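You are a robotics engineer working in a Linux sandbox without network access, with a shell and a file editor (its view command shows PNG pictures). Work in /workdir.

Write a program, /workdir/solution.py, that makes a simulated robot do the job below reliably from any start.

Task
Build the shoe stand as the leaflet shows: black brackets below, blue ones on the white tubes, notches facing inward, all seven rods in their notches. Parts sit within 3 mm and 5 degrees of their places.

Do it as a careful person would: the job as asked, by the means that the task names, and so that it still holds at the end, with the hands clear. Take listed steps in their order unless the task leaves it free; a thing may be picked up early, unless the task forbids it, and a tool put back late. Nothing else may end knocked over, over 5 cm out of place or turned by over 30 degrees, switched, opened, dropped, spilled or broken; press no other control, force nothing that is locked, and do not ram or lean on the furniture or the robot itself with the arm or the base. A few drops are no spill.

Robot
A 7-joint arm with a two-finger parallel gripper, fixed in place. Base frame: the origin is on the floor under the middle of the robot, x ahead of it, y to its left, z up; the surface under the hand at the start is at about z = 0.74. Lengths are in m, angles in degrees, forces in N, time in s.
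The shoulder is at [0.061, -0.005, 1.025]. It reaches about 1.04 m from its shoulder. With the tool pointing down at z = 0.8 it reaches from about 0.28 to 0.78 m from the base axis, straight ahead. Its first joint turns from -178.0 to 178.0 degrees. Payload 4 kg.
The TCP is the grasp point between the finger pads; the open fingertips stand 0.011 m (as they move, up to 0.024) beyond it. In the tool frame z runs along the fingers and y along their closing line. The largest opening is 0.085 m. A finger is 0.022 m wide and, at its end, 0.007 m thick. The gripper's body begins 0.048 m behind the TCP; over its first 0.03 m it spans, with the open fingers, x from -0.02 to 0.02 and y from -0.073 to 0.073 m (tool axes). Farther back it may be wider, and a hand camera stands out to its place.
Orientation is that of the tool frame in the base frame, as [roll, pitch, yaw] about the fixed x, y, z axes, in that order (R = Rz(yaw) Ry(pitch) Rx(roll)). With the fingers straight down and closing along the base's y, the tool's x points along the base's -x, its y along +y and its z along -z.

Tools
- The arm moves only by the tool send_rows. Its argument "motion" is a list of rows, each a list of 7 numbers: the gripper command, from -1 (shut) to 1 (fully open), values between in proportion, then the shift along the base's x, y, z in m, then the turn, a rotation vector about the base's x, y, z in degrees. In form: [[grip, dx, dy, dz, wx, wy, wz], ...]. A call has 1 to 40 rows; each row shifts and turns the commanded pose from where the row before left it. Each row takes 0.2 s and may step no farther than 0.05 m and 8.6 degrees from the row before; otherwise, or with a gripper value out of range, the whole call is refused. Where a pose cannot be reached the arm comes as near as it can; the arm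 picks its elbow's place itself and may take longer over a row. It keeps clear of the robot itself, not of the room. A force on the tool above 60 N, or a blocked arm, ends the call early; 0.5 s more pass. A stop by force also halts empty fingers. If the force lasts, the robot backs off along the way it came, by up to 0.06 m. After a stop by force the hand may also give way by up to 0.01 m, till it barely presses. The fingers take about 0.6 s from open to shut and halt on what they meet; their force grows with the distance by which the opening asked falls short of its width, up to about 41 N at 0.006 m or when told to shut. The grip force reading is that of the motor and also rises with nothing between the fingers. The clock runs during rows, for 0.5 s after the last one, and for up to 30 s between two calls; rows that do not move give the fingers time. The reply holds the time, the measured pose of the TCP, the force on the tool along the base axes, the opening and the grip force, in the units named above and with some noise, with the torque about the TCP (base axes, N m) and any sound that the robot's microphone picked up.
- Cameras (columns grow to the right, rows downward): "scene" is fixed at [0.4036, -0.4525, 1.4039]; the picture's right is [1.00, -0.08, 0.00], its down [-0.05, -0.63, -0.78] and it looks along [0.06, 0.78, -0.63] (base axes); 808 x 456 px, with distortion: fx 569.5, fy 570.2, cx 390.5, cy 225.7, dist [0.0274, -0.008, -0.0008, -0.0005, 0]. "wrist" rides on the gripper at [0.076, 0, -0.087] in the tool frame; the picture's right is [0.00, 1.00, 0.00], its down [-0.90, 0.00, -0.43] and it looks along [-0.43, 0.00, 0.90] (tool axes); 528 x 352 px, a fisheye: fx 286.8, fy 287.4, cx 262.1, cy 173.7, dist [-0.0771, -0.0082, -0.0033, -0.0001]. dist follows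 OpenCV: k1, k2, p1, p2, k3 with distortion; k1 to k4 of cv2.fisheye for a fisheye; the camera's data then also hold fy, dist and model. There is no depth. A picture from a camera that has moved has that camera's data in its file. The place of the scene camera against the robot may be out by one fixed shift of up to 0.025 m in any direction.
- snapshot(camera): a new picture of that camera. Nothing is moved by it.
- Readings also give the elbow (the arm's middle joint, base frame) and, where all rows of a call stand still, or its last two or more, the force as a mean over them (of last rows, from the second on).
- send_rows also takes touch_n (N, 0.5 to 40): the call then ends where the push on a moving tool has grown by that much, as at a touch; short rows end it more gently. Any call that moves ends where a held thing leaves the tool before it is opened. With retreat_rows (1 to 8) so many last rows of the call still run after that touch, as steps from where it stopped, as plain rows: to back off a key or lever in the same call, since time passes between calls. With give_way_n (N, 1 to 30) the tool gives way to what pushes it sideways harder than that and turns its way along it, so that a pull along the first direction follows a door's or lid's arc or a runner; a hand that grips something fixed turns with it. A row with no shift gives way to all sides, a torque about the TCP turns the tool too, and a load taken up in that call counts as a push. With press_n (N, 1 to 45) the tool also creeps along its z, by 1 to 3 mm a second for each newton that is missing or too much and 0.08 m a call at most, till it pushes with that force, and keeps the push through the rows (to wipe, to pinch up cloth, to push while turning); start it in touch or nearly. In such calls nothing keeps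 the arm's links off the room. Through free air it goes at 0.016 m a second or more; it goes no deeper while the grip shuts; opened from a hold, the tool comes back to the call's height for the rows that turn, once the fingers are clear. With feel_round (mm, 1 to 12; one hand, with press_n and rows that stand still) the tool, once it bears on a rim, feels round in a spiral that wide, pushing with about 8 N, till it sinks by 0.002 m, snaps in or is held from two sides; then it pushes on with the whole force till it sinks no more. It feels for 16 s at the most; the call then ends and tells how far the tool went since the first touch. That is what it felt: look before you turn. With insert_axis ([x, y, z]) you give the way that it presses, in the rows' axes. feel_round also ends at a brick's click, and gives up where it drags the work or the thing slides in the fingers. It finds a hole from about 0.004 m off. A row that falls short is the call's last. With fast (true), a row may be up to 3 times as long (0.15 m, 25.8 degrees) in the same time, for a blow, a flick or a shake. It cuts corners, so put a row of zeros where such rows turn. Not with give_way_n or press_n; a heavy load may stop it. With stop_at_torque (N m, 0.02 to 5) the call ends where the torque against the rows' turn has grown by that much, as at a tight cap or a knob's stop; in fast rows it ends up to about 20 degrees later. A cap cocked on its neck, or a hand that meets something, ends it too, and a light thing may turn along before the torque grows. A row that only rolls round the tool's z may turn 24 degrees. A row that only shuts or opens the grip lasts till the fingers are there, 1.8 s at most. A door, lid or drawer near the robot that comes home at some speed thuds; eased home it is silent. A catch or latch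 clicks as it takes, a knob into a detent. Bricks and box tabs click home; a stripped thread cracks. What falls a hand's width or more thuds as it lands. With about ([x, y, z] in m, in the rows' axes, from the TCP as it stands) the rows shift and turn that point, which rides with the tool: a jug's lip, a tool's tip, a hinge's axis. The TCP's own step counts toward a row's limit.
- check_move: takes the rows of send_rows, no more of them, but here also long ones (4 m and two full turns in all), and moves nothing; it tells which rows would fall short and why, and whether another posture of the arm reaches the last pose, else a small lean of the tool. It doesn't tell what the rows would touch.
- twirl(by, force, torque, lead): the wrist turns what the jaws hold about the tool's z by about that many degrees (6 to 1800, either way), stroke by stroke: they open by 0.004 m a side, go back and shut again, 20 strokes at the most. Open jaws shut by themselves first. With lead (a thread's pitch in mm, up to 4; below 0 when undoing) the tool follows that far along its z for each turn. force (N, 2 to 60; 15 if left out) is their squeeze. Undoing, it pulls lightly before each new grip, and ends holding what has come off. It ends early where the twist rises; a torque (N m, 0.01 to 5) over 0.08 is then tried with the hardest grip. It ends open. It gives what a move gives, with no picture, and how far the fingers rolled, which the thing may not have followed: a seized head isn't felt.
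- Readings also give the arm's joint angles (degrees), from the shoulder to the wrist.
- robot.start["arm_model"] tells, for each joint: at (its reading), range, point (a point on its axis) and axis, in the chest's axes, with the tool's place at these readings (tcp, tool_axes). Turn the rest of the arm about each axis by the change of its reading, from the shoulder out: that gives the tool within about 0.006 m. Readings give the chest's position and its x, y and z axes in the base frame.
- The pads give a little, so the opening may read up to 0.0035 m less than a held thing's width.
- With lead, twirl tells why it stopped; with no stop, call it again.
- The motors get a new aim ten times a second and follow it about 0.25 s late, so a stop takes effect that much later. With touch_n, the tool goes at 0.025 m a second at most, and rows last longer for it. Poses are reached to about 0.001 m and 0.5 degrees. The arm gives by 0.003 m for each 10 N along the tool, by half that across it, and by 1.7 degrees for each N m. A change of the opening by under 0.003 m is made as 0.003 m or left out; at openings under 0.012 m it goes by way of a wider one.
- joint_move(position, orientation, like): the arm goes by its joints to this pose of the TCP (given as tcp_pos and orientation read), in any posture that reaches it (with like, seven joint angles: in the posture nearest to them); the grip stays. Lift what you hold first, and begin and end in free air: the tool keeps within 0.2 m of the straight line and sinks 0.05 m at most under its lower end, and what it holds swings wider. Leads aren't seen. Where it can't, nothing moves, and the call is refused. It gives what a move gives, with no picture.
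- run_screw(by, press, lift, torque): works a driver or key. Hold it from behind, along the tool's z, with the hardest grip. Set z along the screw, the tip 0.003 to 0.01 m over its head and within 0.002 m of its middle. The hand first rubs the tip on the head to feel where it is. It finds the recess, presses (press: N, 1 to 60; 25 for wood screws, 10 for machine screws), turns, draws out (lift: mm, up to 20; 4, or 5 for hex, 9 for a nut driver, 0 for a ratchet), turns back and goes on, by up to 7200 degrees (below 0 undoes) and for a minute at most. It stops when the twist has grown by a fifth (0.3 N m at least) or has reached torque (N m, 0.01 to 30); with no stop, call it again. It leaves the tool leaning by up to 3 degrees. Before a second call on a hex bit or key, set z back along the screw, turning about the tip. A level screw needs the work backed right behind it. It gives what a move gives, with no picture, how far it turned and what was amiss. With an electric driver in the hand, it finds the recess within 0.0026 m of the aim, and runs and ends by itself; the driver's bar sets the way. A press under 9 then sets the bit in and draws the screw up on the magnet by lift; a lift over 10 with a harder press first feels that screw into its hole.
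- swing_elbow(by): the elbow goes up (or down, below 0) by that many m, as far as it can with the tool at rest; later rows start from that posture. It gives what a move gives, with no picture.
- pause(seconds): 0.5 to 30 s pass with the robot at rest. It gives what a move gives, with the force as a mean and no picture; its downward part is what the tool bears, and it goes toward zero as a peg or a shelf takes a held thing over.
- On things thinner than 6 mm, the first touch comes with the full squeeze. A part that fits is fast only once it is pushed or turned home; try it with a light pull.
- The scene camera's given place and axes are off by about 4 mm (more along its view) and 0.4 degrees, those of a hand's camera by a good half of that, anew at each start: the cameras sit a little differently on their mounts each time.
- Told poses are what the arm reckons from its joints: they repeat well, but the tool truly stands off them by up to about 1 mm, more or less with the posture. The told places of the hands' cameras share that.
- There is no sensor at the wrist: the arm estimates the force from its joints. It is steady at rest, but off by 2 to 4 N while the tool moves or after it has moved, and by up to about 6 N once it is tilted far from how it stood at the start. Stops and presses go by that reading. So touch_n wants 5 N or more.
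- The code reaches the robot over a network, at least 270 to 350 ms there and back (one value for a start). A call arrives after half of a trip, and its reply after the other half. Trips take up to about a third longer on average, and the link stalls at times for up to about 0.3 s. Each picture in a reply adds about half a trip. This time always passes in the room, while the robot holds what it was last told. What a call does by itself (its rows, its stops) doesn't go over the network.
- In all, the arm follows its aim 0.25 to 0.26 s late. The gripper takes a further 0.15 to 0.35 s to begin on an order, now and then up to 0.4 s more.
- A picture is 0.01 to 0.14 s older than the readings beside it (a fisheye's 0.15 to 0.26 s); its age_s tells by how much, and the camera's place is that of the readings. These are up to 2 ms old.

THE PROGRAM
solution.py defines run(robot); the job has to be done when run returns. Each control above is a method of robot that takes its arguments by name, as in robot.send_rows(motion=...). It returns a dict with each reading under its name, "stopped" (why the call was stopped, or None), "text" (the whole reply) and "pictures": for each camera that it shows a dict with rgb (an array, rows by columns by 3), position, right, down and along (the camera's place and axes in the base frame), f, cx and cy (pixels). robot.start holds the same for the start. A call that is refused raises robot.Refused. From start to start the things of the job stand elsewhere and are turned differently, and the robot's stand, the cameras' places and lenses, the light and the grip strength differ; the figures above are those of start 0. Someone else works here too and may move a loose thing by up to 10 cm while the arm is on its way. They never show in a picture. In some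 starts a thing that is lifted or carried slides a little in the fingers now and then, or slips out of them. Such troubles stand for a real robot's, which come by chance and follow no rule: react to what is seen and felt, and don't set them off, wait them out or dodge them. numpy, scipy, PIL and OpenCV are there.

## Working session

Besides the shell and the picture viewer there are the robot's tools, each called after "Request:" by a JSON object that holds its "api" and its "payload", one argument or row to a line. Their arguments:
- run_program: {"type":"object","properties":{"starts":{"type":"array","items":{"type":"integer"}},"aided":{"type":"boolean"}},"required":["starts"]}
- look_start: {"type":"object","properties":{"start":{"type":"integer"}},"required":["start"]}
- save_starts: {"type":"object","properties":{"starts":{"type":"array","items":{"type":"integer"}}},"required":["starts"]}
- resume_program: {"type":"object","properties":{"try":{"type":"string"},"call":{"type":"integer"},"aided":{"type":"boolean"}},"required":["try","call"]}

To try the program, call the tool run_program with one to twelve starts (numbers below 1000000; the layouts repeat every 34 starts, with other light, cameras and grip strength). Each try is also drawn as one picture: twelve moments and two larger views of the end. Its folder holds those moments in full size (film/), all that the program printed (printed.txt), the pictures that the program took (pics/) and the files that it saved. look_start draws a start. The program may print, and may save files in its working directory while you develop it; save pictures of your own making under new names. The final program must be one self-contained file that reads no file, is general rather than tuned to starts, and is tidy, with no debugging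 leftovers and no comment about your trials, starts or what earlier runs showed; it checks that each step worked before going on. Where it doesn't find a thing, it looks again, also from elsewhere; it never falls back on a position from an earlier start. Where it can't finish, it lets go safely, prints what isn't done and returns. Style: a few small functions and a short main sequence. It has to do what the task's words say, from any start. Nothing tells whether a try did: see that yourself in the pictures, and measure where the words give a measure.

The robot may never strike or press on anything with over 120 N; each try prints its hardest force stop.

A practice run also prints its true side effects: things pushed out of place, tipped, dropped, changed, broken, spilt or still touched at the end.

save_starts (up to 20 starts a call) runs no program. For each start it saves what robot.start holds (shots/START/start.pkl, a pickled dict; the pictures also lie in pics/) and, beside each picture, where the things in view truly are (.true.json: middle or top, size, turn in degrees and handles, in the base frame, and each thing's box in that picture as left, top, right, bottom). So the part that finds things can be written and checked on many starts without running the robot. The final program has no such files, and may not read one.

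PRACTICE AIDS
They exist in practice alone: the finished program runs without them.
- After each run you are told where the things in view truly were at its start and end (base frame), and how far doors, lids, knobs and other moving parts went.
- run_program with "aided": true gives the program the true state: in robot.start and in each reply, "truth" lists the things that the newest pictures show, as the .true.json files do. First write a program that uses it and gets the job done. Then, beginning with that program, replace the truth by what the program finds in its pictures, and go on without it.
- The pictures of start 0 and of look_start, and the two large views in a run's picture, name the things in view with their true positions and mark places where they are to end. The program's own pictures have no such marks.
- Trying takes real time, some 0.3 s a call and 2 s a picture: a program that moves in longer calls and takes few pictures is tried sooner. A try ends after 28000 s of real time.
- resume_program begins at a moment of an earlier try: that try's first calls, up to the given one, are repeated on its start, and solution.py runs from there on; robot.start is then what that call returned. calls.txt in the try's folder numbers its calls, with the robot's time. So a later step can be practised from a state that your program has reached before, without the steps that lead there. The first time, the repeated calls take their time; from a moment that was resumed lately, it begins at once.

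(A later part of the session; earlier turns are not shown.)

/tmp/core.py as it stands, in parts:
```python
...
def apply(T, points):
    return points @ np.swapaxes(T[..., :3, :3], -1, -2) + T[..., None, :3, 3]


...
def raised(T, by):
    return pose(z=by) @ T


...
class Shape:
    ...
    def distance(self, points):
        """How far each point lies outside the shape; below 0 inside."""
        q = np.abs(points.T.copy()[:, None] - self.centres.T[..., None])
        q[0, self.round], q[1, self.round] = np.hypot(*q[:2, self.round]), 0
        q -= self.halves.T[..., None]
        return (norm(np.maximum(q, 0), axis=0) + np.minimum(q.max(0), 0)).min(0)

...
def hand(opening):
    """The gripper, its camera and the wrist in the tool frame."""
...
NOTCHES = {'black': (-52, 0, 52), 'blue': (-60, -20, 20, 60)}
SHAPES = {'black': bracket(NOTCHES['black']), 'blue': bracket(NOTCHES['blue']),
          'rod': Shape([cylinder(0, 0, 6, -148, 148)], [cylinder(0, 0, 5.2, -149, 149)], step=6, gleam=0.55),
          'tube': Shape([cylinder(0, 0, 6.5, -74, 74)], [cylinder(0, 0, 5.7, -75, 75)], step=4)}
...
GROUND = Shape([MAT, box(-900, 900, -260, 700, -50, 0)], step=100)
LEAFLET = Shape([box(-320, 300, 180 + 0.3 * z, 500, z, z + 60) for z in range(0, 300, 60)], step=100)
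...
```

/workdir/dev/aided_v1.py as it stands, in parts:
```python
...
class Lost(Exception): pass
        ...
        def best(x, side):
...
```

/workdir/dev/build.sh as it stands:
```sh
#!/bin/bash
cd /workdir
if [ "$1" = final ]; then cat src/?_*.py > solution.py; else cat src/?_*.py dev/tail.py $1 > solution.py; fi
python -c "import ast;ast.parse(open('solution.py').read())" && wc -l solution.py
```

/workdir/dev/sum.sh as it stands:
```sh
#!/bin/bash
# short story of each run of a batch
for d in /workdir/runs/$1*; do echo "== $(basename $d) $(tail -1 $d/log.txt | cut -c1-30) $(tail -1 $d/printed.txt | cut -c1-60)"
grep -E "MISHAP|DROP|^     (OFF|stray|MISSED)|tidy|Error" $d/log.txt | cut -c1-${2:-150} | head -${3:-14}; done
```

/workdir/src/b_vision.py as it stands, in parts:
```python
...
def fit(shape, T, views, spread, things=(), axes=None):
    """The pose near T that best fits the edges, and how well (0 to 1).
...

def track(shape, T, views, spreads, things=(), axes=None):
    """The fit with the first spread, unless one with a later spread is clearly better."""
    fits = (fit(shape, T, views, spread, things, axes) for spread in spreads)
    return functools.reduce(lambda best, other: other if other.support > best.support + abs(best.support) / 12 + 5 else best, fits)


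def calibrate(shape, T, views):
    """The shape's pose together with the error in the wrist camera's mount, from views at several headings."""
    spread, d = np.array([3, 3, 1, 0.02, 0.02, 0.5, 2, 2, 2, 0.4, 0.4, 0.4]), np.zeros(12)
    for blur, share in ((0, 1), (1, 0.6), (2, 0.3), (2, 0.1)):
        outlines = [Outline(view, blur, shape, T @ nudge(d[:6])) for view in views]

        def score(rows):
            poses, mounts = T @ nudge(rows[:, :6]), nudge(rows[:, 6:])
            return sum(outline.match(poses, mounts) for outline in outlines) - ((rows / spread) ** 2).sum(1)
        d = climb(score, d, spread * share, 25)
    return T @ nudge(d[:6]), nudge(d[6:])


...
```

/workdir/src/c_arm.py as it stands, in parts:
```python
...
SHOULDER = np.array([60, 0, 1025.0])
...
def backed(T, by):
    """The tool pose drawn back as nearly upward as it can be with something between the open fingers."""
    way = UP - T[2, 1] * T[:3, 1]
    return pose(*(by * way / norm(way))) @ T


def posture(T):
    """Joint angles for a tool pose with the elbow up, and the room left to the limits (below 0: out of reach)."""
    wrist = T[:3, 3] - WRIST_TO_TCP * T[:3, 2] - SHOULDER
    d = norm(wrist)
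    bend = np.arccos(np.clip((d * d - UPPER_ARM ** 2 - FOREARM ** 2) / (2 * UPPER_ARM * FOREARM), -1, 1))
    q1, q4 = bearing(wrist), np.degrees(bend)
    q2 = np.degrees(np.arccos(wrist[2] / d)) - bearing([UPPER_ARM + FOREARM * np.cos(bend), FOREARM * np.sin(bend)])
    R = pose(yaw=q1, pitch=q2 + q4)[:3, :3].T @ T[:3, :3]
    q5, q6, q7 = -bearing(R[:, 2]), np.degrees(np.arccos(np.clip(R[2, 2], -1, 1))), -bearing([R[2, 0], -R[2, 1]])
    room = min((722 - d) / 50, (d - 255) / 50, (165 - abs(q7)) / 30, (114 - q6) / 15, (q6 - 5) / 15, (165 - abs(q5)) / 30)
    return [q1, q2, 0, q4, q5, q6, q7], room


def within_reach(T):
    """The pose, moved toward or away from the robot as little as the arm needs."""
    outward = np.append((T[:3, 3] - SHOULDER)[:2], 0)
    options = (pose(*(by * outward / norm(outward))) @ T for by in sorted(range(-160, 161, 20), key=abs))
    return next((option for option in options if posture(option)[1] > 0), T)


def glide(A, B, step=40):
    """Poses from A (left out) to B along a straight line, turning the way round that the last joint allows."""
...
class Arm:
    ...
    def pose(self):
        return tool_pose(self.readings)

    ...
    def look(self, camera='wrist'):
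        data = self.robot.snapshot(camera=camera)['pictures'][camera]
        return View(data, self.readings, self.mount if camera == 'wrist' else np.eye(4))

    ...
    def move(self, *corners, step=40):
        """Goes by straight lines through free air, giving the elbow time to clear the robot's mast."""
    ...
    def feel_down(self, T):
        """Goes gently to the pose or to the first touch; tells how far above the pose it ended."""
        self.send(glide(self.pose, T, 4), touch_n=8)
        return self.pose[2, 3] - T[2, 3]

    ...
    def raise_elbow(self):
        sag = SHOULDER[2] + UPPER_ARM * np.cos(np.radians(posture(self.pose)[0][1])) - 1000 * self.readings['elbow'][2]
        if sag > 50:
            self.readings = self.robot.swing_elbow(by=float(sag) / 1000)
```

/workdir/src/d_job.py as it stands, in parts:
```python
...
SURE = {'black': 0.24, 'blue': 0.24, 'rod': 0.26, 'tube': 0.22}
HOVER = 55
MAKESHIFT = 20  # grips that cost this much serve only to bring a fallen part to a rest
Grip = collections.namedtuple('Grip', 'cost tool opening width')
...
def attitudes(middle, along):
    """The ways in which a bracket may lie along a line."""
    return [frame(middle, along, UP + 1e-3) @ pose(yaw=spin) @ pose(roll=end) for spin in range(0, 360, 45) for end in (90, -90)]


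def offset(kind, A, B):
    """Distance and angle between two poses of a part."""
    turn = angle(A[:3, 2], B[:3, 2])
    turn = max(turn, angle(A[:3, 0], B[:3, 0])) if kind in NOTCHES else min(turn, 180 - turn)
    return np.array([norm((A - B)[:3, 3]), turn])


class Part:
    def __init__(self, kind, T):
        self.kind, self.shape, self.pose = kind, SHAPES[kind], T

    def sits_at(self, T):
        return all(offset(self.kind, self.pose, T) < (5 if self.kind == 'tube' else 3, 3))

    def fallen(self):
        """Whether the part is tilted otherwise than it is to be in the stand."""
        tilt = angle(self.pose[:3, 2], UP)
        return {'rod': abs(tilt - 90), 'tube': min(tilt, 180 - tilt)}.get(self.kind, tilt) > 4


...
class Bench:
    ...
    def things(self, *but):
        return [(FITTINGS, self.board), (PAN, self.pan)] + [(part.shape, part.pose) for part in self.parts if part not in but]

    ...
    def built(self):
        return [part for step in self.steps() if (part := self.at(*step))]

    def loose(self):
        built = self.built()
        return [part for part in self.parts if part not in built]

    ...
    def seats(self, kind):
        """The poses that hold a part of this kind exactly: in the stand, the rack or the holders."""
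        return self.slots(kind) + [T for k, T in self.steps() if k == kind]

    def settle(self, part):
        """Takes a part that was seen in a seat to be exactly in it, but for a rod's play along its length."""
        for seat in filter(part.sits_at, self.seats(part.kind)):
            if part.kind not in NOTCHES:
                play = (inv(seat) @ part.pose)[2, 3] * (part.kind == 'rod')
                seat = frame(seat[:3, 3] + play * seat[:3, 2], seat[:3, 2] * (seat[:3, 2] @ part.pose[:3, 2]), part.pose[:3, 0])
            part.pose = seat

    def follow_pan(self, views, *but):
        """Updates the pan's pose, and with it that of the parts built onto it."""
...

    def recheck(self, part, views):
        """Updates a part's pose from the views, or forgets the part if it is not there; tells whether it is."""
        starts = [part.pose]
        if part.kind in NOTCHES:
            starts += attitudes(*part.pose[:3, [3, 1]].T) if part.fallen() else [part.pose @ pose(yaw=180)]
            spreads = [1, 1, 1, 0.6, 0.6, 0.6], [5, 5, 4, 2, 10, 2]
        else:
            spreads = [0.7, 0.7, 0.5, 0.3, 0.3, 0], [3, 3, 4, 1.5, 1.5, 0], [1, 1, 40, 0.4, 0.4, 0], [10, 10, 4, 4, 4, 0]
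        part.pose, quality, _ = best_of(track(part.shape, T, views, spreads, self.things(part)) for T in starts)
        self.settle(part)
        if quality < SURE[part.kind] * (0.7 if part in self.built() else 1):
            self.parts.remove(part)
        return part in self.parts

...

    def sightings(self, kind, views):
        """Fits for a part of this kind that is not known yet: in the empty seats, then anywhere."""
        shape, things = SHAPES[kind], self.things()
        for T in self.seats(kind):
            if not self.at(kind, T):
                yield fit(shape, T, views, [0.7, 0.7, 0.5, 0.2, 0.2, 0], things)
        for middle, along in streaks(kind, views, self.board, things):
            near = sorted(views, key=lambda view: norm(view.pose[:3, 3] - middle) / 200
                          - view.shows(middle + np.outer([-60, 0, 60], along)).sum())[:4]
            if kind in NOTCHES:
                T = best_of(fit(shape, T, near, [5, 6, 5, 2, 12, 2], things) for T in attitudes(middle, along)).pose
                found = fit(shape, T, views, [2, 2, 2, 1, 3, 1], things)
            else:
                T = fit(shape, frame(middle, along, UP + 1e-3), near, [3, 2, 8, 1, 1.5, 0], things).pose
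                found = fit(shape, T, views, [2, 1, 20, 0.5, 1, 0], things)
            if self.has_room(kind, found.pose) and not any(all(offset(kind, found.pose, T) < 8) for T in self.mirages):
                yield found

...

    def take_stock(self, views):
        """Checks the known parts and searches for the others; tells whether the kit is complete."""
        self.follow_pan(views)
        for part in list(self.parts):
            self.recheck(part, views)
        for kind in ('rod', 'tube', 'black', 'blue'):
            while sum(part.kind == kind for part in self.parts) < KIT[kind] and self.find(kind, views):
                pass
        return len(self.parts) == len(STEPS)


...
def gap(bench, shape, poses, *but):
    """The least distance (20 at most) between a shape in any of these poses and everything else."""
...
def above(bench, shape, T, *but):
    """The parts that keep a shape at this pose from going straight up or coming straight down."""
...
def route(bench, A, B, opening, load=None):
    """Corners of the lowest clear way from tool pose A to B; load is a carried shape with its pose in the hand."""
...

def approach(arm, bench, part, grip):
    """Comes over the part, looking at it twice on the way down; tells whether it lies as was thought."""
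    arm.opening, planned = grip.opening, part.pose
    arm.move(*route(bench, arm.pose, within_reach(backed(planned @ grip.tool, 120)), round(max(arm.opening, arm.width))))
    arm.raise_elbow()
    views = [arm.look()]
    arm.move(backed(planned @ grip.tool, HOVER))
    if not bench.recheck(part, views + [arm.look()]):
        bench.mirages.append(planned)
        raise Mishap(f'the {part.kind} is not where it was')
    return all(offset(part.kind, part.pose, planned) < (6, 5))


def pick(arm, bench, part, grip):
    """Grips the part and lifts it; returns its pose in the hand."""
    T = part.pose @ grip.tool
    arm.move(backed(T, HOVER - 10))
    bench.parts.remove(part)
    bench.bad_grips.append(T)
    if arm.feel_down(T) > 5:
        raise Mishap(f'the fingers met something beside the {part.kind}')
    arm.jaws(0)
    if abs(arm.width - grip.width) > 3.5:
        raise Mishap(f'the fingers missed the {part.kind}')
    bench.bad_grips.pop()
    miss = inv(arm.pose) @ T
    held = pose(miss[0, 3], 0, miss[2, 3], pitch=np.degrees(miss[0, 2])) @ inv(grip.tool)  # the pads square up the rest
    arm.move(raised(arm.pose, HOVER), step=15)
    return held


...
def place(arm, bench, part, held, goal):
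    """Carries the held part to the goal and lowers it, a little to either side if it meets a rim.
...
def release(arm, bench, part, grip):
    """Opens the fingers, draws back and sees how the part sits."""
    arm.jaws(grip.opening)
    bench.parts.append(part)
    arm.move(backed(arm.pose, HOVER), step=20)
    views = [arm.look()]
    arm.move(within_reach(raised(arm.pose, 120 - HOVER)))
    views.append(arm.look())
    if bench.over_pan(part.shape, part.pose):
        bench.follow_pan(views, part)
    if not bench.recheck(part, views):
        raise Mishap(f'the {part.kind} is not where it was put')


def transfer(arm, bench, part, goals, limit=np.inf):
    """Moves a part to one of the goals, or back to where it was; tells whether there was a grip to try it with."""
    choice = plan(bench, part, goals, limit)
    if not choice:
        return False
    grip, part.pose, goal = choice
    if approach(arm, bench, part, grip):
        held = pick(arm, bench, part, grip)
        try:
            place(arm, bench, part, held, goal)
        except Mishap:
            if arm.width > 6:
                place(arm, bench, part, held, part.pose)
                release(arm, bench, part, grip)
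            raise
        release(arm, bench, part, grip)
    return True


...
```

```bash
cd /workdir && for r in 012_start11:388 012_start8:367 012_start9:330; do echo $r; grep -E "^\[${r#*:} " runs/${r%:*}/log.txt | grep -E "fit (rod|tube)" | cut -d']' -f2- | sed -E 's/ +/ /g; s/moved \[[^]]*\]//' | awk 'NR<=28' | paste - - - - | sed -E 's/fit //g; s/ [0-9]+ v//g; s/ax\[[^]]*\]//g' | cut -c1-220; done
```

```text
012_start11:388
 rod [ 0.1 88. 45.7]   q 0.24 s 68 	 rod [-3.6 81.6 30.6]   q 0.40 s 165 	 rod [-1.8 87.9 46.3]   q 0.27 s 78 	 rod [ 0.5 83.8 24. ]   q 0.41 s 164 
 rod [ 0.2 36.1 46. ]   q 0.41 s 267 	 rod [ 1. 36.2 45.7]   q 0.41 s 272 	 rod [ 1.1 36.2 45.7]   q 0.41 s 272 	 rod [-6.7 21.5 56. ]   q 0.18 s 43 
 rod [ -0.5 -16.5 46. ]   q 0.43 s 312 	 rod [ -0.4 -16.4 46. ]   q 0.43 s 314 	 rod [ -0.5 -16.4 46. ]   q 0.43 s 314 	 rod [ -0.4 -16.4 46. ]   q 0.42 s 312 
 tube [-145.1 124.9 115. ]   q 0.21 s 7 	 tube [-145. 124.9 117.8]   q 0.22 s 8 	 tube [-145.1 124.9 137.2]   q 0.29 s 24 	 tube [-136.8 132.5 116. ]   q 0.23 s 16 
 tube [-144.9 -55.2 114.9]   q 0.26 s 7 	 tube [-143.6 -55.5 109.4]   q 0.30 s 9 	 tube [-145.1 -55.3 91. ]   q 0.30 s 9 	 tube [-141.7 -57.1 111.2]   q 0.19 s 8 
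 tube [145.1 -55.7 114.9]   q 0.29 s 30 	 tube [145.4 -55.8 110.1]   q 0.30 s 33 	 tube [145.2 -55.7 124.8]   q 0.32 s 34 	 tube [154.7 -50.5 118.1]   q 0.21 s 29 
 tube [145.1 125. 114.9]   q 0.23 s 16 	 tube [145.1 124.9 116.2]   q 0.24 s 17 	 tube [144.9 124.8 143.1]   q 0.32 s 55 	 tube [145.1 124.9 113.5]   q 0.24 s 17 
012_start8:367
 rod [-0. 87.3 45.4]   q 0.28 s 92 	 rod [ 0.1 87.6 44.5]   q 0.28 s 94 	 rod [ 0.3 87.4 45.2]   q 0.28 s 96 	 rod [-2.4 83.6 23. ]   q 0.42 s 190 
 rod [-0.5 35.6 46.2]   q 0.41 s 263 	 rod [ 0.1 35.6 46.1]   q 0.40 s 264 	 rod [ 0. 35.6 46.1]   q 0.40 s 263 	 rod [-6.7 22.4 61.4]   q 0.16 s 28 
 rod [ -0.7 -16.7 46.3]   q 0.42 s 308 	 rod [ 2.2 -16.6 46. ]   q 0.43 s 316 	 rod [ -0.7 -16.7 46.4]   q 0.42 s 308 	 rod [ 2.2 -16.6 46. ]   q 0.43 s 319 
 tube [-144.7 124.9 115. ]   q 0.17 s 5 	 tube [-144.3 125.1 114.5]   q 0.19 s 6 	 tube [-144.8 124.9 136.5]   q 0.28 s 24 	 tube [-131. 136. 112.7]   q 0.16 s 9 
 tube [-144.9 -55. 114.9]   q 0.28 s 9 	 tube [-142.8 -55.3 110.5]   q 0.31 s 10 	 tube [-144.9 -54.9 84. ]   q 0.27 s 13 	 tube [-135.1 -56.4 116.1]   q 0.34 s 12 
 tube [144.8 -54.9 114.6]   q 0.32 s 36 	 tube [144.5 -55. 109. ]   q 0.34 s 39 	 tube [144.6 -55. 121.2]   q 0.35 s 42 	 tube [144.5 -54.9 108.9]   q 0.33 s 38 
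 tube [144.8 125.1 114.9]   q 0.23 s 16 	 tube [144.8 125. 113.2]   q 0.24 s 18 	 tube [144.8 125. 117.1]   q 0.24 s 17 	 tube [144.9 125. 113.5]   q 0.25 s 18 
012_start9:330
 rod [ 0.2 87.9 46.3]   q 0.35 s 157 	 rod [-0.2 87.6 47. ]   q 0.34 s 155 	 rod [-0.2 87.7 46.8]   q 0.35 s 158 	 rod [ 4.1 83.5 25.3]   q 0.38 s 154 
 rod [ 0.5 36.4 46. ]   q 0.41 s 235 	 rod [ 1.8 36.4 46.8]   q 0.41 s 240 	 rod [ 0.8 36.5 45.9]   q 0.41 s 237 	 rod [ 2.4 36.4 47.4]   q 0.41 s 243 
 rod [ 1.2 -16.2 45.9]   q 0.43 s 304 	 rod [ 2.6 -16.6 47.9]   q 0.44 s 311 	 rod [ 1.5 -16.2 45.9]   q 0.43 s 304 	 rod [ 2.7 -16.6 48.1]   q 0.44 s 313 
 tube [-144.2 125.2 115. ]   q 0.23 s 10 	 tube [-143.9 125.3 114.9]   q 0.24 s 11 	 tube [-144.3 125.3 137. ]   q 0.30 s 27 	 tube [-143.7 125.6 116.9]   q 0.20 s 10 
 tube [-144.1 -54.6 115. ]   q 0.30 s 9 	 tube [-142.1 -54.8 111.1]   q 0.33 s 11 	 tube [-144.1 -54.5 88. ]   q 0.32 s 10 	 tube [-135. -55.8 116. ]   q 0.22 s 9 
 tube [145.1 -54.8 114.9]   q 0.34 s 37 	 tube [145. -54.9 108.2]   q 0.35 s 40 	 tube [145. -54.8 96.1]   q 0.37 s 42 	 tube [145.2 -54.8 108.5]   q 0.35 s 39 
 tube [145.3 125.7 114.9]   q 0.21 s 13 	 tube [145.4 125.5 113.1]   q 0.22 s 15 	 tube [145.4 125.6 134.1]   q 0.22 s 13 	 tube [145.5 125.4 113.1]   q 0.21 s 12 
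```

```bash
cd /workdir && python - <<'E'
import re
p='src/b_vision.py'; s=open(p).read()
old=s[s.index('def track('):s.index('def calibrate(')]
new='''def unless_beaten(fits):
    """The first fit, unless a later one is clearly better."""
    return functools.reduce(lambda best, other: other if other.support > best.support + abs(best.support) / 12 + 5 else best, fits)


def track(shape, T, views, spreads, things=(), axes=None):
    return unless_beaten(fit(shape, T, views, spread, things, axes) for spread in spreads)


'''
s=s.replace(old,new); open(p,'w').write(s)

p='src/c_arm.py'; s=open(p).read()
s=s.replace('''    room = min((722 - d) / 50, (d - 255) / 50, (165 - abs(q7)) / 30, (114 - q6) / 15, (q6 - 5) / 15, (165 - abs(q5)) / 30)
''','''    room = min((722 - d) / 50, (d - 255) / 50, (norm((wrist + SHOULDER)[:2]) - 230) / 50,
               (165 - abs(q7)) / 30, (114 - q6) / 15, (q6 - 5) / 15, (165 - abs(q5)) / 30)
''')
open(p,'w').write(s)

p='src/d_job.py'; s=open(p).read()
old=s[s.index('class Part:'):s.index('    def fallen(self):')]
new='''def sits(kind, T, seat):
    """Whether a part at pose T is in the seat; a rod may lie anywhere along it."""
    if kind == 'rod':
        return norm((inv(seat) @ T)[:2, 3]) < 3 and offset(kind, T, seat)[0] < 45 and offset(kind, T, seat)[1] < 2
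    return all(offset(kind, T, seat) < (5 if kind == 'tube' else 3, 3))


class Part:
    def __init__(self, kind, T):
        self.kind, self.shape, self.pose = kind, SHAPES[kind], T

    def sits_at(self, T):
        return sits(self.kind, self.pose, T)

'''
s=s.replace(old,new)
old=s[s.index('    def recheck(self'):s.index('    def sightings(')]
new='''    def seated(self, kind, T):
        return any(sits(kind, T, seat) for seat in self.seats(kind))

    def has_room(self, kind, T, *but):
        """Whether a part could be at this pose without passing through anything."""
        shape = SHAPES[kind]
        spine = apply(T, np.outer(np.linspace(-1, 1, 30), (shape.half - (30 if kind == 'tube' else 4)) * shape.axis))
        solid = [other.distance(apply(inv(S), spine)).min() for other, S in self.things(*but) + [(GROUND, self.board)]]
        return self.seated(kind, T) or min(*solid, *LEAFLET.distance(apply(inv(self.board), T[:3, 3]))) > 1

    def recheck(self, part, views):
        """Updates a part's pose from the views, or forgets the part if it is not there; tells whether it is.

        It takes a much better fit to believe that a part has left a seat."""
        kind, starts = part.kind, [part.pose]
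        if kind in NOTCHES:
            starts += attitudes(*part.pose[:3, [3, 1]].T) if part.fallen() else [part.pose @ pose(yaw=180)]
        first, *others = (fit(part.shape, T, views, spread, self.things(part)) for T in starts for spread in SPREADS[kind])
        bar = 1.18 * first.quality * self.seated(kind, first.pose)
        others = [other for other in others if self.seated(kind, other.pose)
                  or other.quality > bar and self.has_room(kind, other.pose, part)]
        part.pose, quality, _ = unless_beaten([first, *others])
        self.settle(part)
        if quality < SURE[kind] * (0.7 if part in self.built() else 1):
            self.parts.remove(part)
        return part in self.parts

'''
s=s.replace(old,new)
s=s.replace('''                yield fit(shape, T, views, [0.7, 0.7, 0.5, 0.2, 0.2, 0], things)''','''                yield fit(shape, T, views, [0.7, 0.7, 15 if kind == 'rod' else 0.5, 0.2, 0.2, 0], things)''')
s=s.replace('''HOVER = 55
''','''# How far to search round a part's last pose, as shifts and turns along its own axes.
SPREADS = {'rod': ([0.7, 0.7, 0.5, 0.3, 0.3, 0], [1, 1, 40, 0.4, 0.4, 0], [3, 3, 4, 1.5, 1.5, 0], [10, 10, 4, 4, 4, 0]),
           'tube': ([0.7, 0.7, 0.5, 0.3, 0.3, 0], [3, 3, 4, 1.5, 1.5, 0], [10, 10, 4, 4, 4, 0]),
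           **dict.fromkeys(NOTCHES, ([1, 1, 1, 0.6, 0.6, 0.6], [5, 5, 4, 2, 10, 2]))}
HOVER = 55
''')
old=s[s.index('    def take_stock('):s.index("        for kind in ('rod', 'tube', 'black', 'blue'):")]
new='''    def take_stock(self, views):
        """Checks the known parts that no later step covers, and searches for the others; tells whether all are found."""
        self.follow_pan(views)
        for part in sorted(self.parts, key=lambda part: -part.pose[2, 3]):
            if part in self.loose() or not above(self, part.shape, part.pose, part, *self.loose()):
                self.recheck(part, views)
'''
s=s.replace(old,new)
old=s[s.index('def approach('):s.index("    views = [arm.look()]\n    arm.move(backed(planned")]
new='''def lookout(bench, T, opening):
    """A pose above the tool pose T and, if there is room, beside it: its picture gives the depth."""
    hover, shape = backed(T, HOVER), hand(opening)
    spots = [within_reach(backed(T, 120) @ pose(y=aside)) for aside in (60, -60, 0)]
    return next((spot for spot in spots if posture(spot)[1] > 0
                 and gap(bench, shape, glide(hover, spot, 15)) > min(12, gap(bench, shape, [hover]) - 1)), spots[-1])


def approach(arm, bench, part, grip):
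    """Comes over the part, looking at it twice on the way down; tells whether it lies as was thought."""
    arm.opening, planned = grip.opening, part.pose
    arm.move(*route(bench, arm.pose, lookout(bench, planned @ grip.tool, grip.opening), round(max(arm.opening, arm.width))))
    arm.raise_elbow()
'''
s=s.replace(old,new)
s=s.replace('''    arm.move(backed(arm.pose, HOVER), step=20)
    views = [arm.look()]
    arm.move(within_reach(raised(arm.pose, 120 - HOVER)))
''','''    T = arm.pose
    arm.move(backed(T, HOVER), step=20)
    views = [arm.look()]
    arm.move(lookout(bench, T, grip.opening))
''')
s=s.replace('''    T = part.pose @ grip.tool
    arm.move(backed(T, HOVER - 10))
''','''    T, deeper = part.pose @ grip.tool, 3 * (grip.cost >= MAKESHIFT)
    arm.move(backed(T, HOVER - 10))
''').replace("    if arm.feel_down(T) > 5:","    if arm.feel_down(raised(T, -deeper)) > 5 + deeper:")
s=s.replace('''            if arm.width > 6:
                place(arm, bench, part, held, part.pose)''','''            if arm.width > 6:
                bench.bad_grips.append(goal @ grip.tool)
                place(arm, bench, part, held, part.pose)''')
open(p,'w').write(s)
E
cat dev/t7.py; cat dev/t19.py | head -50
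```

```text
from t import *
# planning only, on true layouts; optional stray
def sim_transfer(arm, bench, part, goals, limit=np.inf):
    ch = plan(bench, part, goals, limit)
    if not ch: return False
    grip, part.pose, goal = ch
    A, Z = part.pose @ grip.tool, goal @ grip.tool; B = bench.board; z = 0
    try:
        route(bench, arm['cur'], within_reach(backed(A, 120)), grip.opening)
        bench.parts.remove(part)
        z = route(bench, raised(A, 55), raised(Z, 55), grip.width, (part.shape, inv(grip.tool)))[0][2, 3] - 740
    except Mishap: arm['out'].append('NOROUTE')
    if part not in bench.parts: bench.parts.append(part)
    h = lambda T: f"{round(bearing((inv(B) @ T)[:, 0]))}/{round(angle(T[:3, 2], -UP))}"
    arm['out'].append(f"{part.kind[:3]} c{grip.cost:.1f}" + (f" {h(A)}>{h(Z)} z{z:.0f}" if arm.get('v') else '') + (f" to {(inv(B) @ goal)[:3, 3].round()}" if limit > 100 else ''))
    part.pose = goal; arm['cur'] = within_reach(raised(Z, 120))
    return True
core.transfer = sim_transfer
def layout(n):
    s, tr = shot(n); B = true_board(tr); bench = Bench(B)
    bench.parts = [Part(k, T) for k, T in true_parts(tr) if k in NOTCHES] + [Part('rod', B @ T) for T in RACK] + [Part('tube', B @ T) for T in HOLDERS]
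    return bench
def play(bench, v=False, upto=0):
    arm = {'cur': bench.board @ tool(300, -110, 285, 70, 22), 'out': [], 'v': v}; t = time.time()
    try:
        for _ in range(30):
            if len(bench.undone()) > upto: advance(arm, bench)
    except Mishap as e: arm['out'].append(f'MISHAP {e}')
    return f"{time.time() - t:.0f}s " + ' | '.join(arm['out'])
if __name__ == '__main__':
    for n in map(int, sys.argv[1:]): print(n, play(layout(n), True))
from t7 import *
rng=np.random.default_rng(int(sys.argv[1]))
def scenario(n, upto, kind, L):
    bench=layout(n); play(bench, upto=upto)
    part=[p for p in bench.loose() if p.kind==kind][0]
    for _ in range(200):
        T=bench.board@L()
        if gap(bench,part.shape,[raised(T,1)],part)>0: break
    part.pose=T
    print(n,kind,loc(bench.board,T,kind),'::',play(bench,upto=upto-1))
U=rng.uniform
import warnings; warnings.simplefilter("ignore")
for i in range(4): scenario(rng.choice([0,16]),rng.choice([15,14]),'black',lambda:pose(U(-130,400),U(-140,140),rng.choice([17.8,21.8]),U(0,360))@pose(pitch=rng.choice([90,-90])))
for i in range(3): scenario(rng.choice([0,16]),rng.choice([6,5]),'blue',lambda:pose(U(-130,400),U(-140,140),rng.choice([34,38]),U(0,360))@pose(pitch=180))
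for i in range(4): scenario(rng.choice([0,16]),rng.choice([10,7]),'tube',lambda:pose(U(-130,400),U(-140,140),rng.choice([12.5,16.5,58.5]),U(0,360))@pose(pitch=90))
for i in range(3): scenario(rng.choice([0,16]),rng.choice([4,1]),'rod',lambda:pose(U(-30,30),U(-40,100),rng.choice([16,58,60]),U(-30,30))@pose(pitch=90))
```

```bash
cd /workdir
cd dev && sed -i 's/within_reach(backed(A, 120))/lookout(bench, A, grip.opening)/; s/within_reach(raised(Z, 120))/lookout(bench, Z, grip.opening)/' t7.py && python t7.py 0 16 12 2>&1 | cut -c1-700; python t19.py 1 2>&1 | cut -c1-260
```

```text
0 3s bla c0.0 90/20>90/20 z105 | bla c0.0 90/20>90/20 z105 | rod c0.0 90/20>0/20 z138 | rod c0.0 90/20>0/20 z138 | rod c0.0 90/20>0/20 z138 | tub c0.0 75/20>105/20 z230 | tub c0.0 75/20>105/20 z230 | tub c0.0 45/20>75/20 z230 | tub c0.0 45/20>75/20 z230 | blu c0.0 90/20>90/20 z259 | blu c0.0 90/20>90/20 z259 | rod c0.0 90/20>0/20 z292 | rod c0.0 90/20>0/20 z292 | rod c0.0 90/20>0/20 z292 | rod c0.0 90/20>0/20 z292
16 3s bla c0.0 90/20>90/20 z105 | bla c0.0 90/20>90/20 z105 | rod c0.0 90/20>180/20 z138 | rod c0.0 90/20>180/20 z113 | rod c0.0 90/20>180/20 z113 | tub c0.0 75/20>105/20 z230 | tub c0.0 75/20>105/20 z230 | tub c0.0 75/20>75/20 z230 | tub c0.0 45/20>75/20 z230 | blu c0.0 90/20>90/20 z259 | blu c0.0 90/20>90/20 z259 | rod c0.0 90/20>180/20 z292 | rod c0.0 90/20>180/20 z267 | rod c0.0 90/20>180/20 z267 | rod c0.0 90/20>180/20 z267
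12 3s bla c0.7 96/10>90/10 z105 | bla c0.7 90/10>90/10 z105 | rod c0.0 90/20>180/20 z138 | rod c0.0 90/20>180/20 z113 | rod c0.0 90/20>180/20 z113 | tub c0.0 75/20>105/20 z230 | tub c0.0 75/20>135/20 z230 | tub c0.0 75/20>75/20 z230 | tub c0.0 75/20>75/20 z230 | blu c0.0 90/20>90/20 z259 | blu c1.3 -90/0>90/0 z259 | rod c0.0 90/20>180/20 z292 | rod c0.0 90/20>180/20 z267 | rod c0.0 90/20>180/20 z267 | rod c0.0 90/20>180/20 z267
0 black [286.1 -57.4  21.8] rpy[-170.8  -90.     0. ] :: 1s bla c21.0 to [220. -55.  34.] | bla c0.0
16 black [-48.2   2.9  21.8] rpy[101.7  90.    0. ] :: 1s bla c20.0 to [220. -55.  34.] | bla c0.0
16 black [  74.4 -134.4   17.8] rpy[-77.9  90.    0. ] :: 1s bla c21.0 to [220. -55.  34.] | bla c0.0
0 black [198.8 -70.   21.8] rpy[19.1 90.   0. ] :: 1s bla c20.0 to [220. -55.  34.] | bla c0.0
0 blue [ 180.  -121.7   34. ] rpy[ 180.     0.  -103.9] :: 6s blu c21.0 to [220. -55.  18.] | blu c20.0 to [275. -55.  34.] | blu c0.0
0 blue [ 391.4 -139.2   34. ] rpy[180.    0.  -48.3] :: 7s blu c20.0 to [ 330. -125.   18.] | blu c20.0 to [330. -55.  34.] | blu c0.0
0 blue [156.8 -80.3  34. ] rpy[180.   0. -80.] :: 4s blu c20.0 to [275. -55.  18.] | blu c20.0 to [220. -55.  34.] | blu c0.7
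16 tube [-44.9 -16.3  58.5] ax[158.2  90. ] :: 1s tub c20.0 to [228. 125.  81.] | tub c0.0
0 tube [72.  49.2 58.5] ax[127.2  90. ] :: 1s tub c20.8 to [228. 125.  81.] | tub c0.0
0 tube [  96.7 -105.7   16.5] ax[-12.3  90. ] :: 1s tub c20.0 to [228. 125.  81.] | tub c0.0
0 tube [311.5 -39.9  12.5] ax[-67.5  90. ] :: 2s blu c1.3 to [  70. -125.   34.] | tub c20.0 to [228. 125.  81.] | tub c0.0
16 rod [-18.2  26.8  60. ] ax[-6.8 90. ] :: 4s blu c0.0 to [ -80. -125.   34.] | rod c1.4 to [-220.    0.   22.] | blu c0.0 | rod c1.3
0 rod [-10.7  35.8  60. ] ax[-5.9 90. ] :: 9s rod c0.0 to [-252.    0.   22.] | rod c0.0 to [-316.   -0.   22.] | rod c0.0 to [-380.    0.   22.] | blu c0.0 to [275. -55.  34.] | rod c0.0 to [-284.    0.   22.] | blu c0.0 | rod c0.0 | rod c0.0 | rod c0.0 | rod
0 rod [ 28.4 -16.2  60. ] ax[-27.7  90. ] :: 1s rod c0.0 to [-252.    0.   22.] | rod c0.0
```

```bash
cd /workdir && dev/build.sh
```

```text
1164 solution.py
```

Request:
{"api": "run_program", "payload": {
  "starts": [12,16,8,9,11,13],
  "aided": true
}}

```text
start 12: the program ran to its end; ended at 1044 s after 555 calls; force stops 0; side effects: none; picture: runs/013_start12/film.png
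truly, at the start (base frame, m): lower bracket middle [0.402, 0.209, 0.774], turned -39.0 degrees; lower bracket middle [0.462, 0.167, 0.774], turned 135.0 degrees; shelf rod middle [0.138, 0.555, 0.762], turned 45.0 degrees; shelf rod middle [0.115, 0.578, 0.762], turned 45.0 degrees; shelf rod middle [0.093, 0.6, 0.762], turned 45.0 degrees; upright tube middle [0.543, 0.327, 0.821], turned -45.0 degrees; upright tube middle [0.583, 0.287, 0.821], turned -45.0 degrees; upright tube middle [0.622, 0.247, 0.821], turned -45.0 degrees; upright tube middle [0.662, 0.208, 0.821], turned -45.0 degrees; upper bracket middle [0.502, 0.127, 0.774], turned -45.0 degrees; upper bracket middle [0.638, 0.075, 0.752], turned -45.0 degrees; shelf rod middle [0.07, 0.623, 0.762], turned 45.0 degrees; shelf rod middle [0.047, 0.646, 0.762], turned 45.0 degrees; shelf rod middle [0.025, 0.668, 0.762], turned 45.0 degrees; shelf rod middle [0.002, 0.691, 0.762], turned 45.0 degrees; shoe stand kit board middle [0.293, 0.4, 0.755], turned -45.0 degrees
truly, at the end (base frame, m): lower bracket middle [0.251, 0.501, 0.778], turned -47.0 degrees; lower bracket middle [0.45, 0.29, 0.778], turned 133.0 degrees; shelf rod middle [0.388, 0.432, 0.786], turned 133.0 degrees; shelf rod middle [0.35, 0.396, 0.786], turned 133.0 degrees; shelf rod middle [0.312, 0.36, 0.786], turned 133.0 degrees; upright tube middle [0.316, 0.563, 0.855], turned -13.0 degrees; upright tube middle [0.185, 0.44, 0.855], turned 11.0 degrees; upright tube middle [0.384, 0.229, 0.855], turned -48.0 degrees; upright tube middle [0.515, 0.352, 0.855], turned -47.0 degrees; upper bracket middle [0.45, 0.29, 0.932], turned 133.0 degrees; upper bracket middle [0.251, 0.502, 0.932], turned -47.0 degrees; shelf rod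 middle [0.394, 0.437, 0.94], turned 133.0 degrees; shelf rod middle [0.194, 0.616, 0.78], turned -40.0 degrees; shelf rod middle [0.365, 0.41, 0.94], turned 133.0 degrees; shelf rod middle [0.336, 0.383, 0.94], turned 133.0 degrees
Looking again: stopped in row 15: the held thing left the tool; the commanded pose is now the measured one
Looking again: a rod is missing
Looking again: a rod is missing
Looking again: a rod is missing
Looking again: a rod is missing
Looking again: a rod is missing
Looking again: a rod is missing
Looking again: a rod is missing
Looking again: a rod is missing
Looking again: a rod is missing
Not done: rod

start 16: the program ran to its end; ended at 588 s after 332 calls; force stops 0; side effects: none; picture: runs/013_start16/film.png
truly, at the start (base frame, m): lower bracket middle [0.529, 0.171, 0.774], turned -45.0 degrees; lower bracket middle [0.569, 0.132, 0.774], turned 135.0 degrees; shelf rod middle [0.244, 0.52, 0.762], turned 45.0 degrees; shelf rod middle [0.221, 0.542, 0.762], turned 45.0 degrees; shelf rod middle [0.199, 0.565, 0.762], turned 45.0 degrees; upright tube middle [0.649, 0.291, 0.821], turned -45.0 degrees; upright tube middle [0.689, 0.252, 0.821], turned -45.0 degrees; upright tube middle [0.728, 0.212, 0.821], turned -45.0 degrees; upright tube middle [0.768, 0.173, 0.821], turned -45.0 degrees; upper bracket middle [0.608, 0.092, 0.774], turned -45.0 degrees; upper bracket middle [0.648, 0.052, 0.774], turned 135.0 degrees; shelf rod middle [0.176, 0.588, 0.762], turned 45.0 degrees; shelf rod middle [0.153, 0.61, 0.762], turned 45.0 degrees; shelf rod middle [0.131, 0.633, 0.762], turned 45.0 degrees; shelf rod middle [0.108, 0.655, 0.762], turned 45.0 degrees; shoe stand kit board middle [0.4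, 0.364, 0.755], turned -45.0 degrees
truly, at the end (base frame, m): lower bracket middle [0.321, 0.492, 0.778], turned -45.0 degrees; lower bracket middle [0.527, 0.286, 0.778], turned 135.0 degrees; shelf rod middle [0.461, 0.426, 0.786], turned 135.0 degrees; shelf rod middle [0.424, 0.389, 0.786], turned 135.0 degrees; shelf rod middle [0.387, 0.353, 0.786], turned 135.0 degrees; upright tube middle [0.385, 0.555, 0.855], turned -17.0 degrees; upright tube middle [0.257, 0.428, 0.855], turned -15.0 degrees; upright tube middle [0.463, 0.223, 0.855], turned -45.0 degrees; upright tube middle [0.59, 0.35, 0.855], turned -15.0 degrees; upper bracket middle [0.321, 0.492, 0.932], turned -45.0 degrees; upper bracket middle [0.527, 0.287, 0.932], turned 135.0 degrees; shelf rod middle [0.466, 0.432, 0.94], turned 135.0 degrees; shelf rod middle [0.438, 0.403, 0.94], turned 135.0 degrees; shelf rod middle [0.411, 0.375, 0.94], turned 135.0 degrees; shelf rod middle [0.382, 0.347, 0.94], turned 135.0 degrees
The shoe stand is built.

start 8: the program ran to its end; ended at 593 s after 330 calls; force stops 0; side effects: none; picture: runs/013_start8/film.png
truly, at the start (base frame, m): lower bracket middle [0.529, 0.171, 0.774], turned -45.0 degrees; lower bracket middle [0.569, 0.132, 0.774], turned 135.0 degrees; shelf rod middle [0.244, 0.52, 0.762], turned 45.0 degrees; shelf rod middle [0.221, 0.542, 0.762], turned 45.0 degrees; shelf rod middle [0.199, 0.565, 0.762], turned 45.0 degrees; upright tube middle [0.649, 0.291, 0.821], turned -45.0 degrees; upright tube middle [0.689, 0.252, 0.821], turned -45.0 degrees; upright tube middle [0.728, 0.212, 0.821], turned -45.0 degrees; upright tube middle [0.768, 0.173, 0.821], turned -45.0 degrees; upper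 bracket middle [0.608, 0.092, 0.774], turned -45.0 degrees; upper bracket middle [0.704, 0.041, 0.774], turned 134.0 degrees; shelf rod middle [0.176, 0.588, 0.762], turned 45.0 degrees; shelf rod middle [0.153, 0.61, 0.762], turned 45.0 degrees; shelf rod middle [0.131, 0.633, 0.762], turned 45.0 degrees; shelf rod middle [0.108, 0.655, 0.762], turned 45.0 degrees; shoe stand kit board middle [0.4, 0.364, 0.755], turned -45.0 degrees
truly, at the end (base frame, m): lower bracket middle [0.322, 0.492, 0.778], turned -45.0 degrees; lower bracket middle [0.527, 0.286, 0.778], turned 135.0 degrees; shelf rod middle [0.461, 0.426, 0.786], turned 135.0 degrees; shelf rod middle [0.425, 0.39, 0.786], turned 135.0 degrees; shelf rod middle [0.388, 0.352, 0.786], turned 135.0 degrees; upright tube middle [0.385, 0.556, 0.855], turned -16.0 degrees; upright tube middle [0.258, 0.428, 0.855], turned -19.0 degrees; upright tube middle [0.464, 0.222, 0.855], turned -45.0 degrees; upright tube middle [0.591, 0.35, 0.855], turned -15.0 degrees; upper bracket middle [0.321, 0.492, 0.932], turned -45.0 degrees; upper bracket middle [0.527, 0.286, 0.932], turned 135.0 degrees; shelf rod middle [0.466, 0.432, 0.94], turned 135.0 degrees; shelf rod middle [0.438, 0.404, 0.94], turned 135.0 degrees; shelf rod middle [0.41, 0.376, 0.94], turned 135.0 degrees; shelf rod middle [0.382, 0.348, 0.94], turned 135.0 degrees
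The shoe stand is built.

start 9: the program ran to its end; ended at 592 s after 330 calls; force stops 0; side effects: none; picture: runs/013_start9/film.png
truly, at the start (base frame, m): lower bracket middle [0.529, 0.171, 0.774], turned -45.0 degrees; lower bracket middle [0.569, 0.132, 0.774], turned 135.0 degrees; shelf rod middle [0.244, 0.52, 0.762], turned 45.0 degrees; shelf rod middle [0.221, 0.542, 0.762], turned 45.0 degrees; shelf rod middle [0.199, 0.565, 0.762], turned 45.0 degrees; upright tube middle [0.649, 0.291, 0.821], turned -45.0 degrees; upright tube middle [0.689, 0.252, 0.821], turned -45.0 degrees; upright tube middle [0.728, 0.212, 0.821], turned -45.0 degrees; upright tube middle [0.768, 0.173, 0.821], turned -45.0 degrees; upper bracket middle [0.608, 0.092, 0.774], turned -45.0 degrees; upper bracket middle [0.699, 0.032, 0.771], turned 0.0 degrees; shelf rod middle [0.176, 0.588, 0.762], turned 45.0 degrees; shelf rod middle [0.153, 0.61, 0.762], turned 45.0 degrees; shelf rod middle [0.131, 0.633, 0.762], turned 45.0 degrees; shelf rod middle [0.108, 0.655, 0.762], turned 45.0 degrees; shoe stand kit board middle [0.4, 0.364, 0.755], turned -45.0 degrees
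truly, at the end (base frame, m): lower bracket middle [0.322, 0.492, 0.778], turned -45.0 degrees; lower bracket middle [0.527, 0.287, 0.778], turned 135.0 degrees; shelf rod middle [0.462, 0.426, 0.786], turned 135.0 degrees; shelf rod middle [0.425, 0.39, 0.786], turned 135.0 degrees; shelf rod middle [0.388, 0.353, 0.786], turned 135.0 degrees; upright tube middle [0.386, 0.556, 0.855], turned -15.0 degrees; upright tube middle [0.259, 0.428, 0.855], turned -15.0 degrees; upright tube middle [0.464, 0.223, 0.855], turned -45.0 degrees; upright tube middle [0.59, 0.351, 0.855], turned -15.0 degrees; upper bracket middle [0.322, 0.492, 0.932], turned -45.0 degrees; upper bracket middle [0.527, 0.287, 0.932], turned 135.0 degrees; shelf rod middle [0.468, 0.432, 0.94], turned 135.0 degrees; shelf rod middle [0.44, 0.404, 0.94], turned 135.0 degrees; shelf rod middle [0.411, 0.376, 0.94], turned 135.0 degrees; shelf rod middle [0.383, 0.347, 0.94], turned 135.0 degrees
The shoe stand is built.

start 11: the program ran to its end; ended at 580 s after 330 calls; force stops 0; side effects: none; picture: runs/013_start11/film.png
truly, at the start (base frame, m): lower bracket middle [0.494, 0.206, 0.774], turned -45.0 degrees; lower bracket middle [0.518, 0.163, 0.774], turned 135.0 degrees; shelf rod middle [0.209, 0.555, 0.762], turned 45.0 degrees; shelf rod middle [0.186, 0.578, 0.762], turned 45.0 degrees; shelf rod middle [0.163, 0.6, 0.762], turned 45.0 degrees; upright tube middle [0.614, 0.327, 0.821], turned -45.0 degrees; upright tube middle [0.653, 0.287, 0.821], turned -45.0 degrees; upright tube middle [0.693, 0.247, 0.821], turned -45.0 degrees; upright tube middle [0.733, 0.208, 0.821], turned -45.0 degrees; upper bracket middle [0.573, 0.127, 0.774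], turned -45.0 degrees; upper bracket middle [0.684, 0.094, 0.774], turned -40.0 degrees; shelf rod middle [0.141, 0.623, 0.762], turned 45.0 degrees; shelf rod middle [0.118, 0.646, 0.762], turned 45.0 degrees; shelf rod middle [0.095, 0.668, 0.762], turned 45.0 degrees; shelf rod middle [0.073, 0.691, 0.762], turned 45.0 degrees
truly, at the end (base frame, m): lower bracket middle [0.287, 0.526, 0.778], turned -45.0 degrees; lower bracket middle [0.491, 0.321, 0.778], turned 135.0 degrees; shelf rod middle [0.425, 0.46, 0.786], turned 135.0 degrees; shelf rod middle [0.389, 0.424, 0.786], turned 135.0 degrees; shelf rod middle [0.352, 0.387, 0.786], turned 135.0 degrees; upright tube middle [0.35, 0.59, 0.855], turned -15.0 degrees; upright tube middle [0.223, 0.462, 0.855], turned -15.0 degrees; upright tube middle [0.428, 0.257, 0.855], turned -45.0 degrees; upright tube middle [0.555, 0.385, 0.855], turned -45.0 degrees; upper bracket middle [0.287, 0.526, 0.932], turned -45.0 degrees; upper bracket middle [0.491, 0.321, 0.932], turned 135.0 degrees; shelf rod middle [0.431, 0.466, 0.94], turned 135.0 degrees; shelf rod middle [0.403, 0.438, 0.94], turned 135.0 degrees; shelf rod middle [0.375, 0.41, 0.94], turned 135.0 degrees; shelf rod middle [0.347, 0.381, 0.94], turned 135.0 degrees
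The shoe stand is built.

start 13: the program ran to its end; ended at 599 s after 331 calls; force stops 0; side effects: none; picture: runs/013_start13/film.png
truly, at the start (base frame, m): lower bracket middle [0.381, 0.19, 0.774], turned -41.0 degrees; lower bracket middle [0.462, 0.167, 0.774], turned 135.0 degrees; shelf rod middle [0.138, 0.555, 0.762], turned 45.0 degrees; shelf rod middle [0.115, 0.578, 0.762], turned 45.0 degrees; shelf rod middle [0.093, 0.6, 0.762], turned 45.0 degrees; upright tube middle [0.543, 0.327, 0.821], turned -45.0 degrees; upright tube middle [0.583, 0.287, 0.821], turned -45.0 degrees; upright tube middle [0.622, 0.247, 0.821], turned -45.0 degrees; upright tube middle [0.662, 0.208, 0.821], turned -45.0 degrees; upper bracket middle [0.502, 0.127, 0.774], turned -45.0 degrees; upper bracket middle [0.542, 0.088, 0.774], turned 135.0 degrees; shelf rod middle [0.07, 0.623, 0.762], turned 45.0 degrees; shelf rod middle [0.047, 0.646, 0.762], turned 45.0 degrees; shelf rod middle [0.025, 0.668, 0.762], turned 45.0 degrees; shelf rod middle [0.002, 0.691, 0.762], turned 45.0 degrees
truly, at the end (base frame, m): lower bracket middle [0.216, 0.527, 0.778], turned -45.0 degrees; lower bracket middle [0.421, 0.322, 0.778], turned 135.0 degrees; shelf rod middle [0.355, 0.461, 0.786], turned 135.0 degrees; shelf rod middle [0.317, 0.425, 0.786], turned 135.0 degrees; shelf rod middle [0.281, 0.388, 0.786], turned 135.0 degrees; upright tube middle [0.279, 0.591, 0.855], turned -15.0 degrees; upright tube middle [0.152, 0.463, 0.855], turned 16.0 degrees; upright tube middle [0.357, 0.258, 0.855], turned -45.0 degrees; upright tube middle [0.484, 0.385, 0.855], turned -45.0 degrees; upper bracket middle [0.215, 0.527, 0.932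], turned -45.0 degrees; upper bracket middle [0.421, 0.321, 0.932], turned 135.0 degrees; shelf rod middle [0.361, 0.467, 0.94], turned 135.0 degrees; shelf rod middle [0.332, 0.438, 0.94], turned 135.0 degrees; shelf rod middle [0.304, 0.411, 0.94], turned 135.0 degrees; shelf rod middle [0.276, 0.382, 0.94], turned 135.0 degrees
The shoe stand is built.
```

```bash
cd /workdir; dev/sum.sh 013 170 14
```

```text
== 013_start11 [330 t580 c55] END The shoe stand is built.
== 013_start12 [555 t1044 c197] END Not done: rod
     stray blue [472.9  14.7  11. ] rpy[ 12.2 -88.1 167.7] true [473.2  14.3  11.9] yaw 0 tilt 90
[28 t45 c33] tidy ['blue']
[292 t530 c49] MISHAP in place stopped in row 15: the held thing left the tool; the commanded pose is now the measured one
     MISSED rod true [-223.4   82.7   39.9] yaw 5 tilt 156
     MISSED rod true [-223.4   82.7   39.9] yaw 5 tilt 156
     MISSED rod true [-223.4   82.7   39.9] yaw 5 tilt 156
     MISSED rod true [-223.4   82.7   39.9] yaw 5 tilt 156
     MISSED rod true [-223.4   82.7   39.9] yaw 5 tilt 156
     MISSED rod true [-223.4   82.7   39.9] yaw 5 tilt 156
     MISSED rod true [-223.4   82.7   39.9] yaw 5 tilt 156
     MISSED rod true [-223.4   82.7   39.9] yaw 5 tilt 156
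     MISSED rod true [-223.4   82.7   39.9] yaw 5 tilt 156
== 013_start13 [331 t599 c65] END The shoe stand is built.
== 013_start16 [332 t587 c64] END The shoe stand is built.
== 013_start8 [330 t593 c55] END The shoe stand is built.
== 013_start9 [330 t591 c46] END The shoe stand is built.
```

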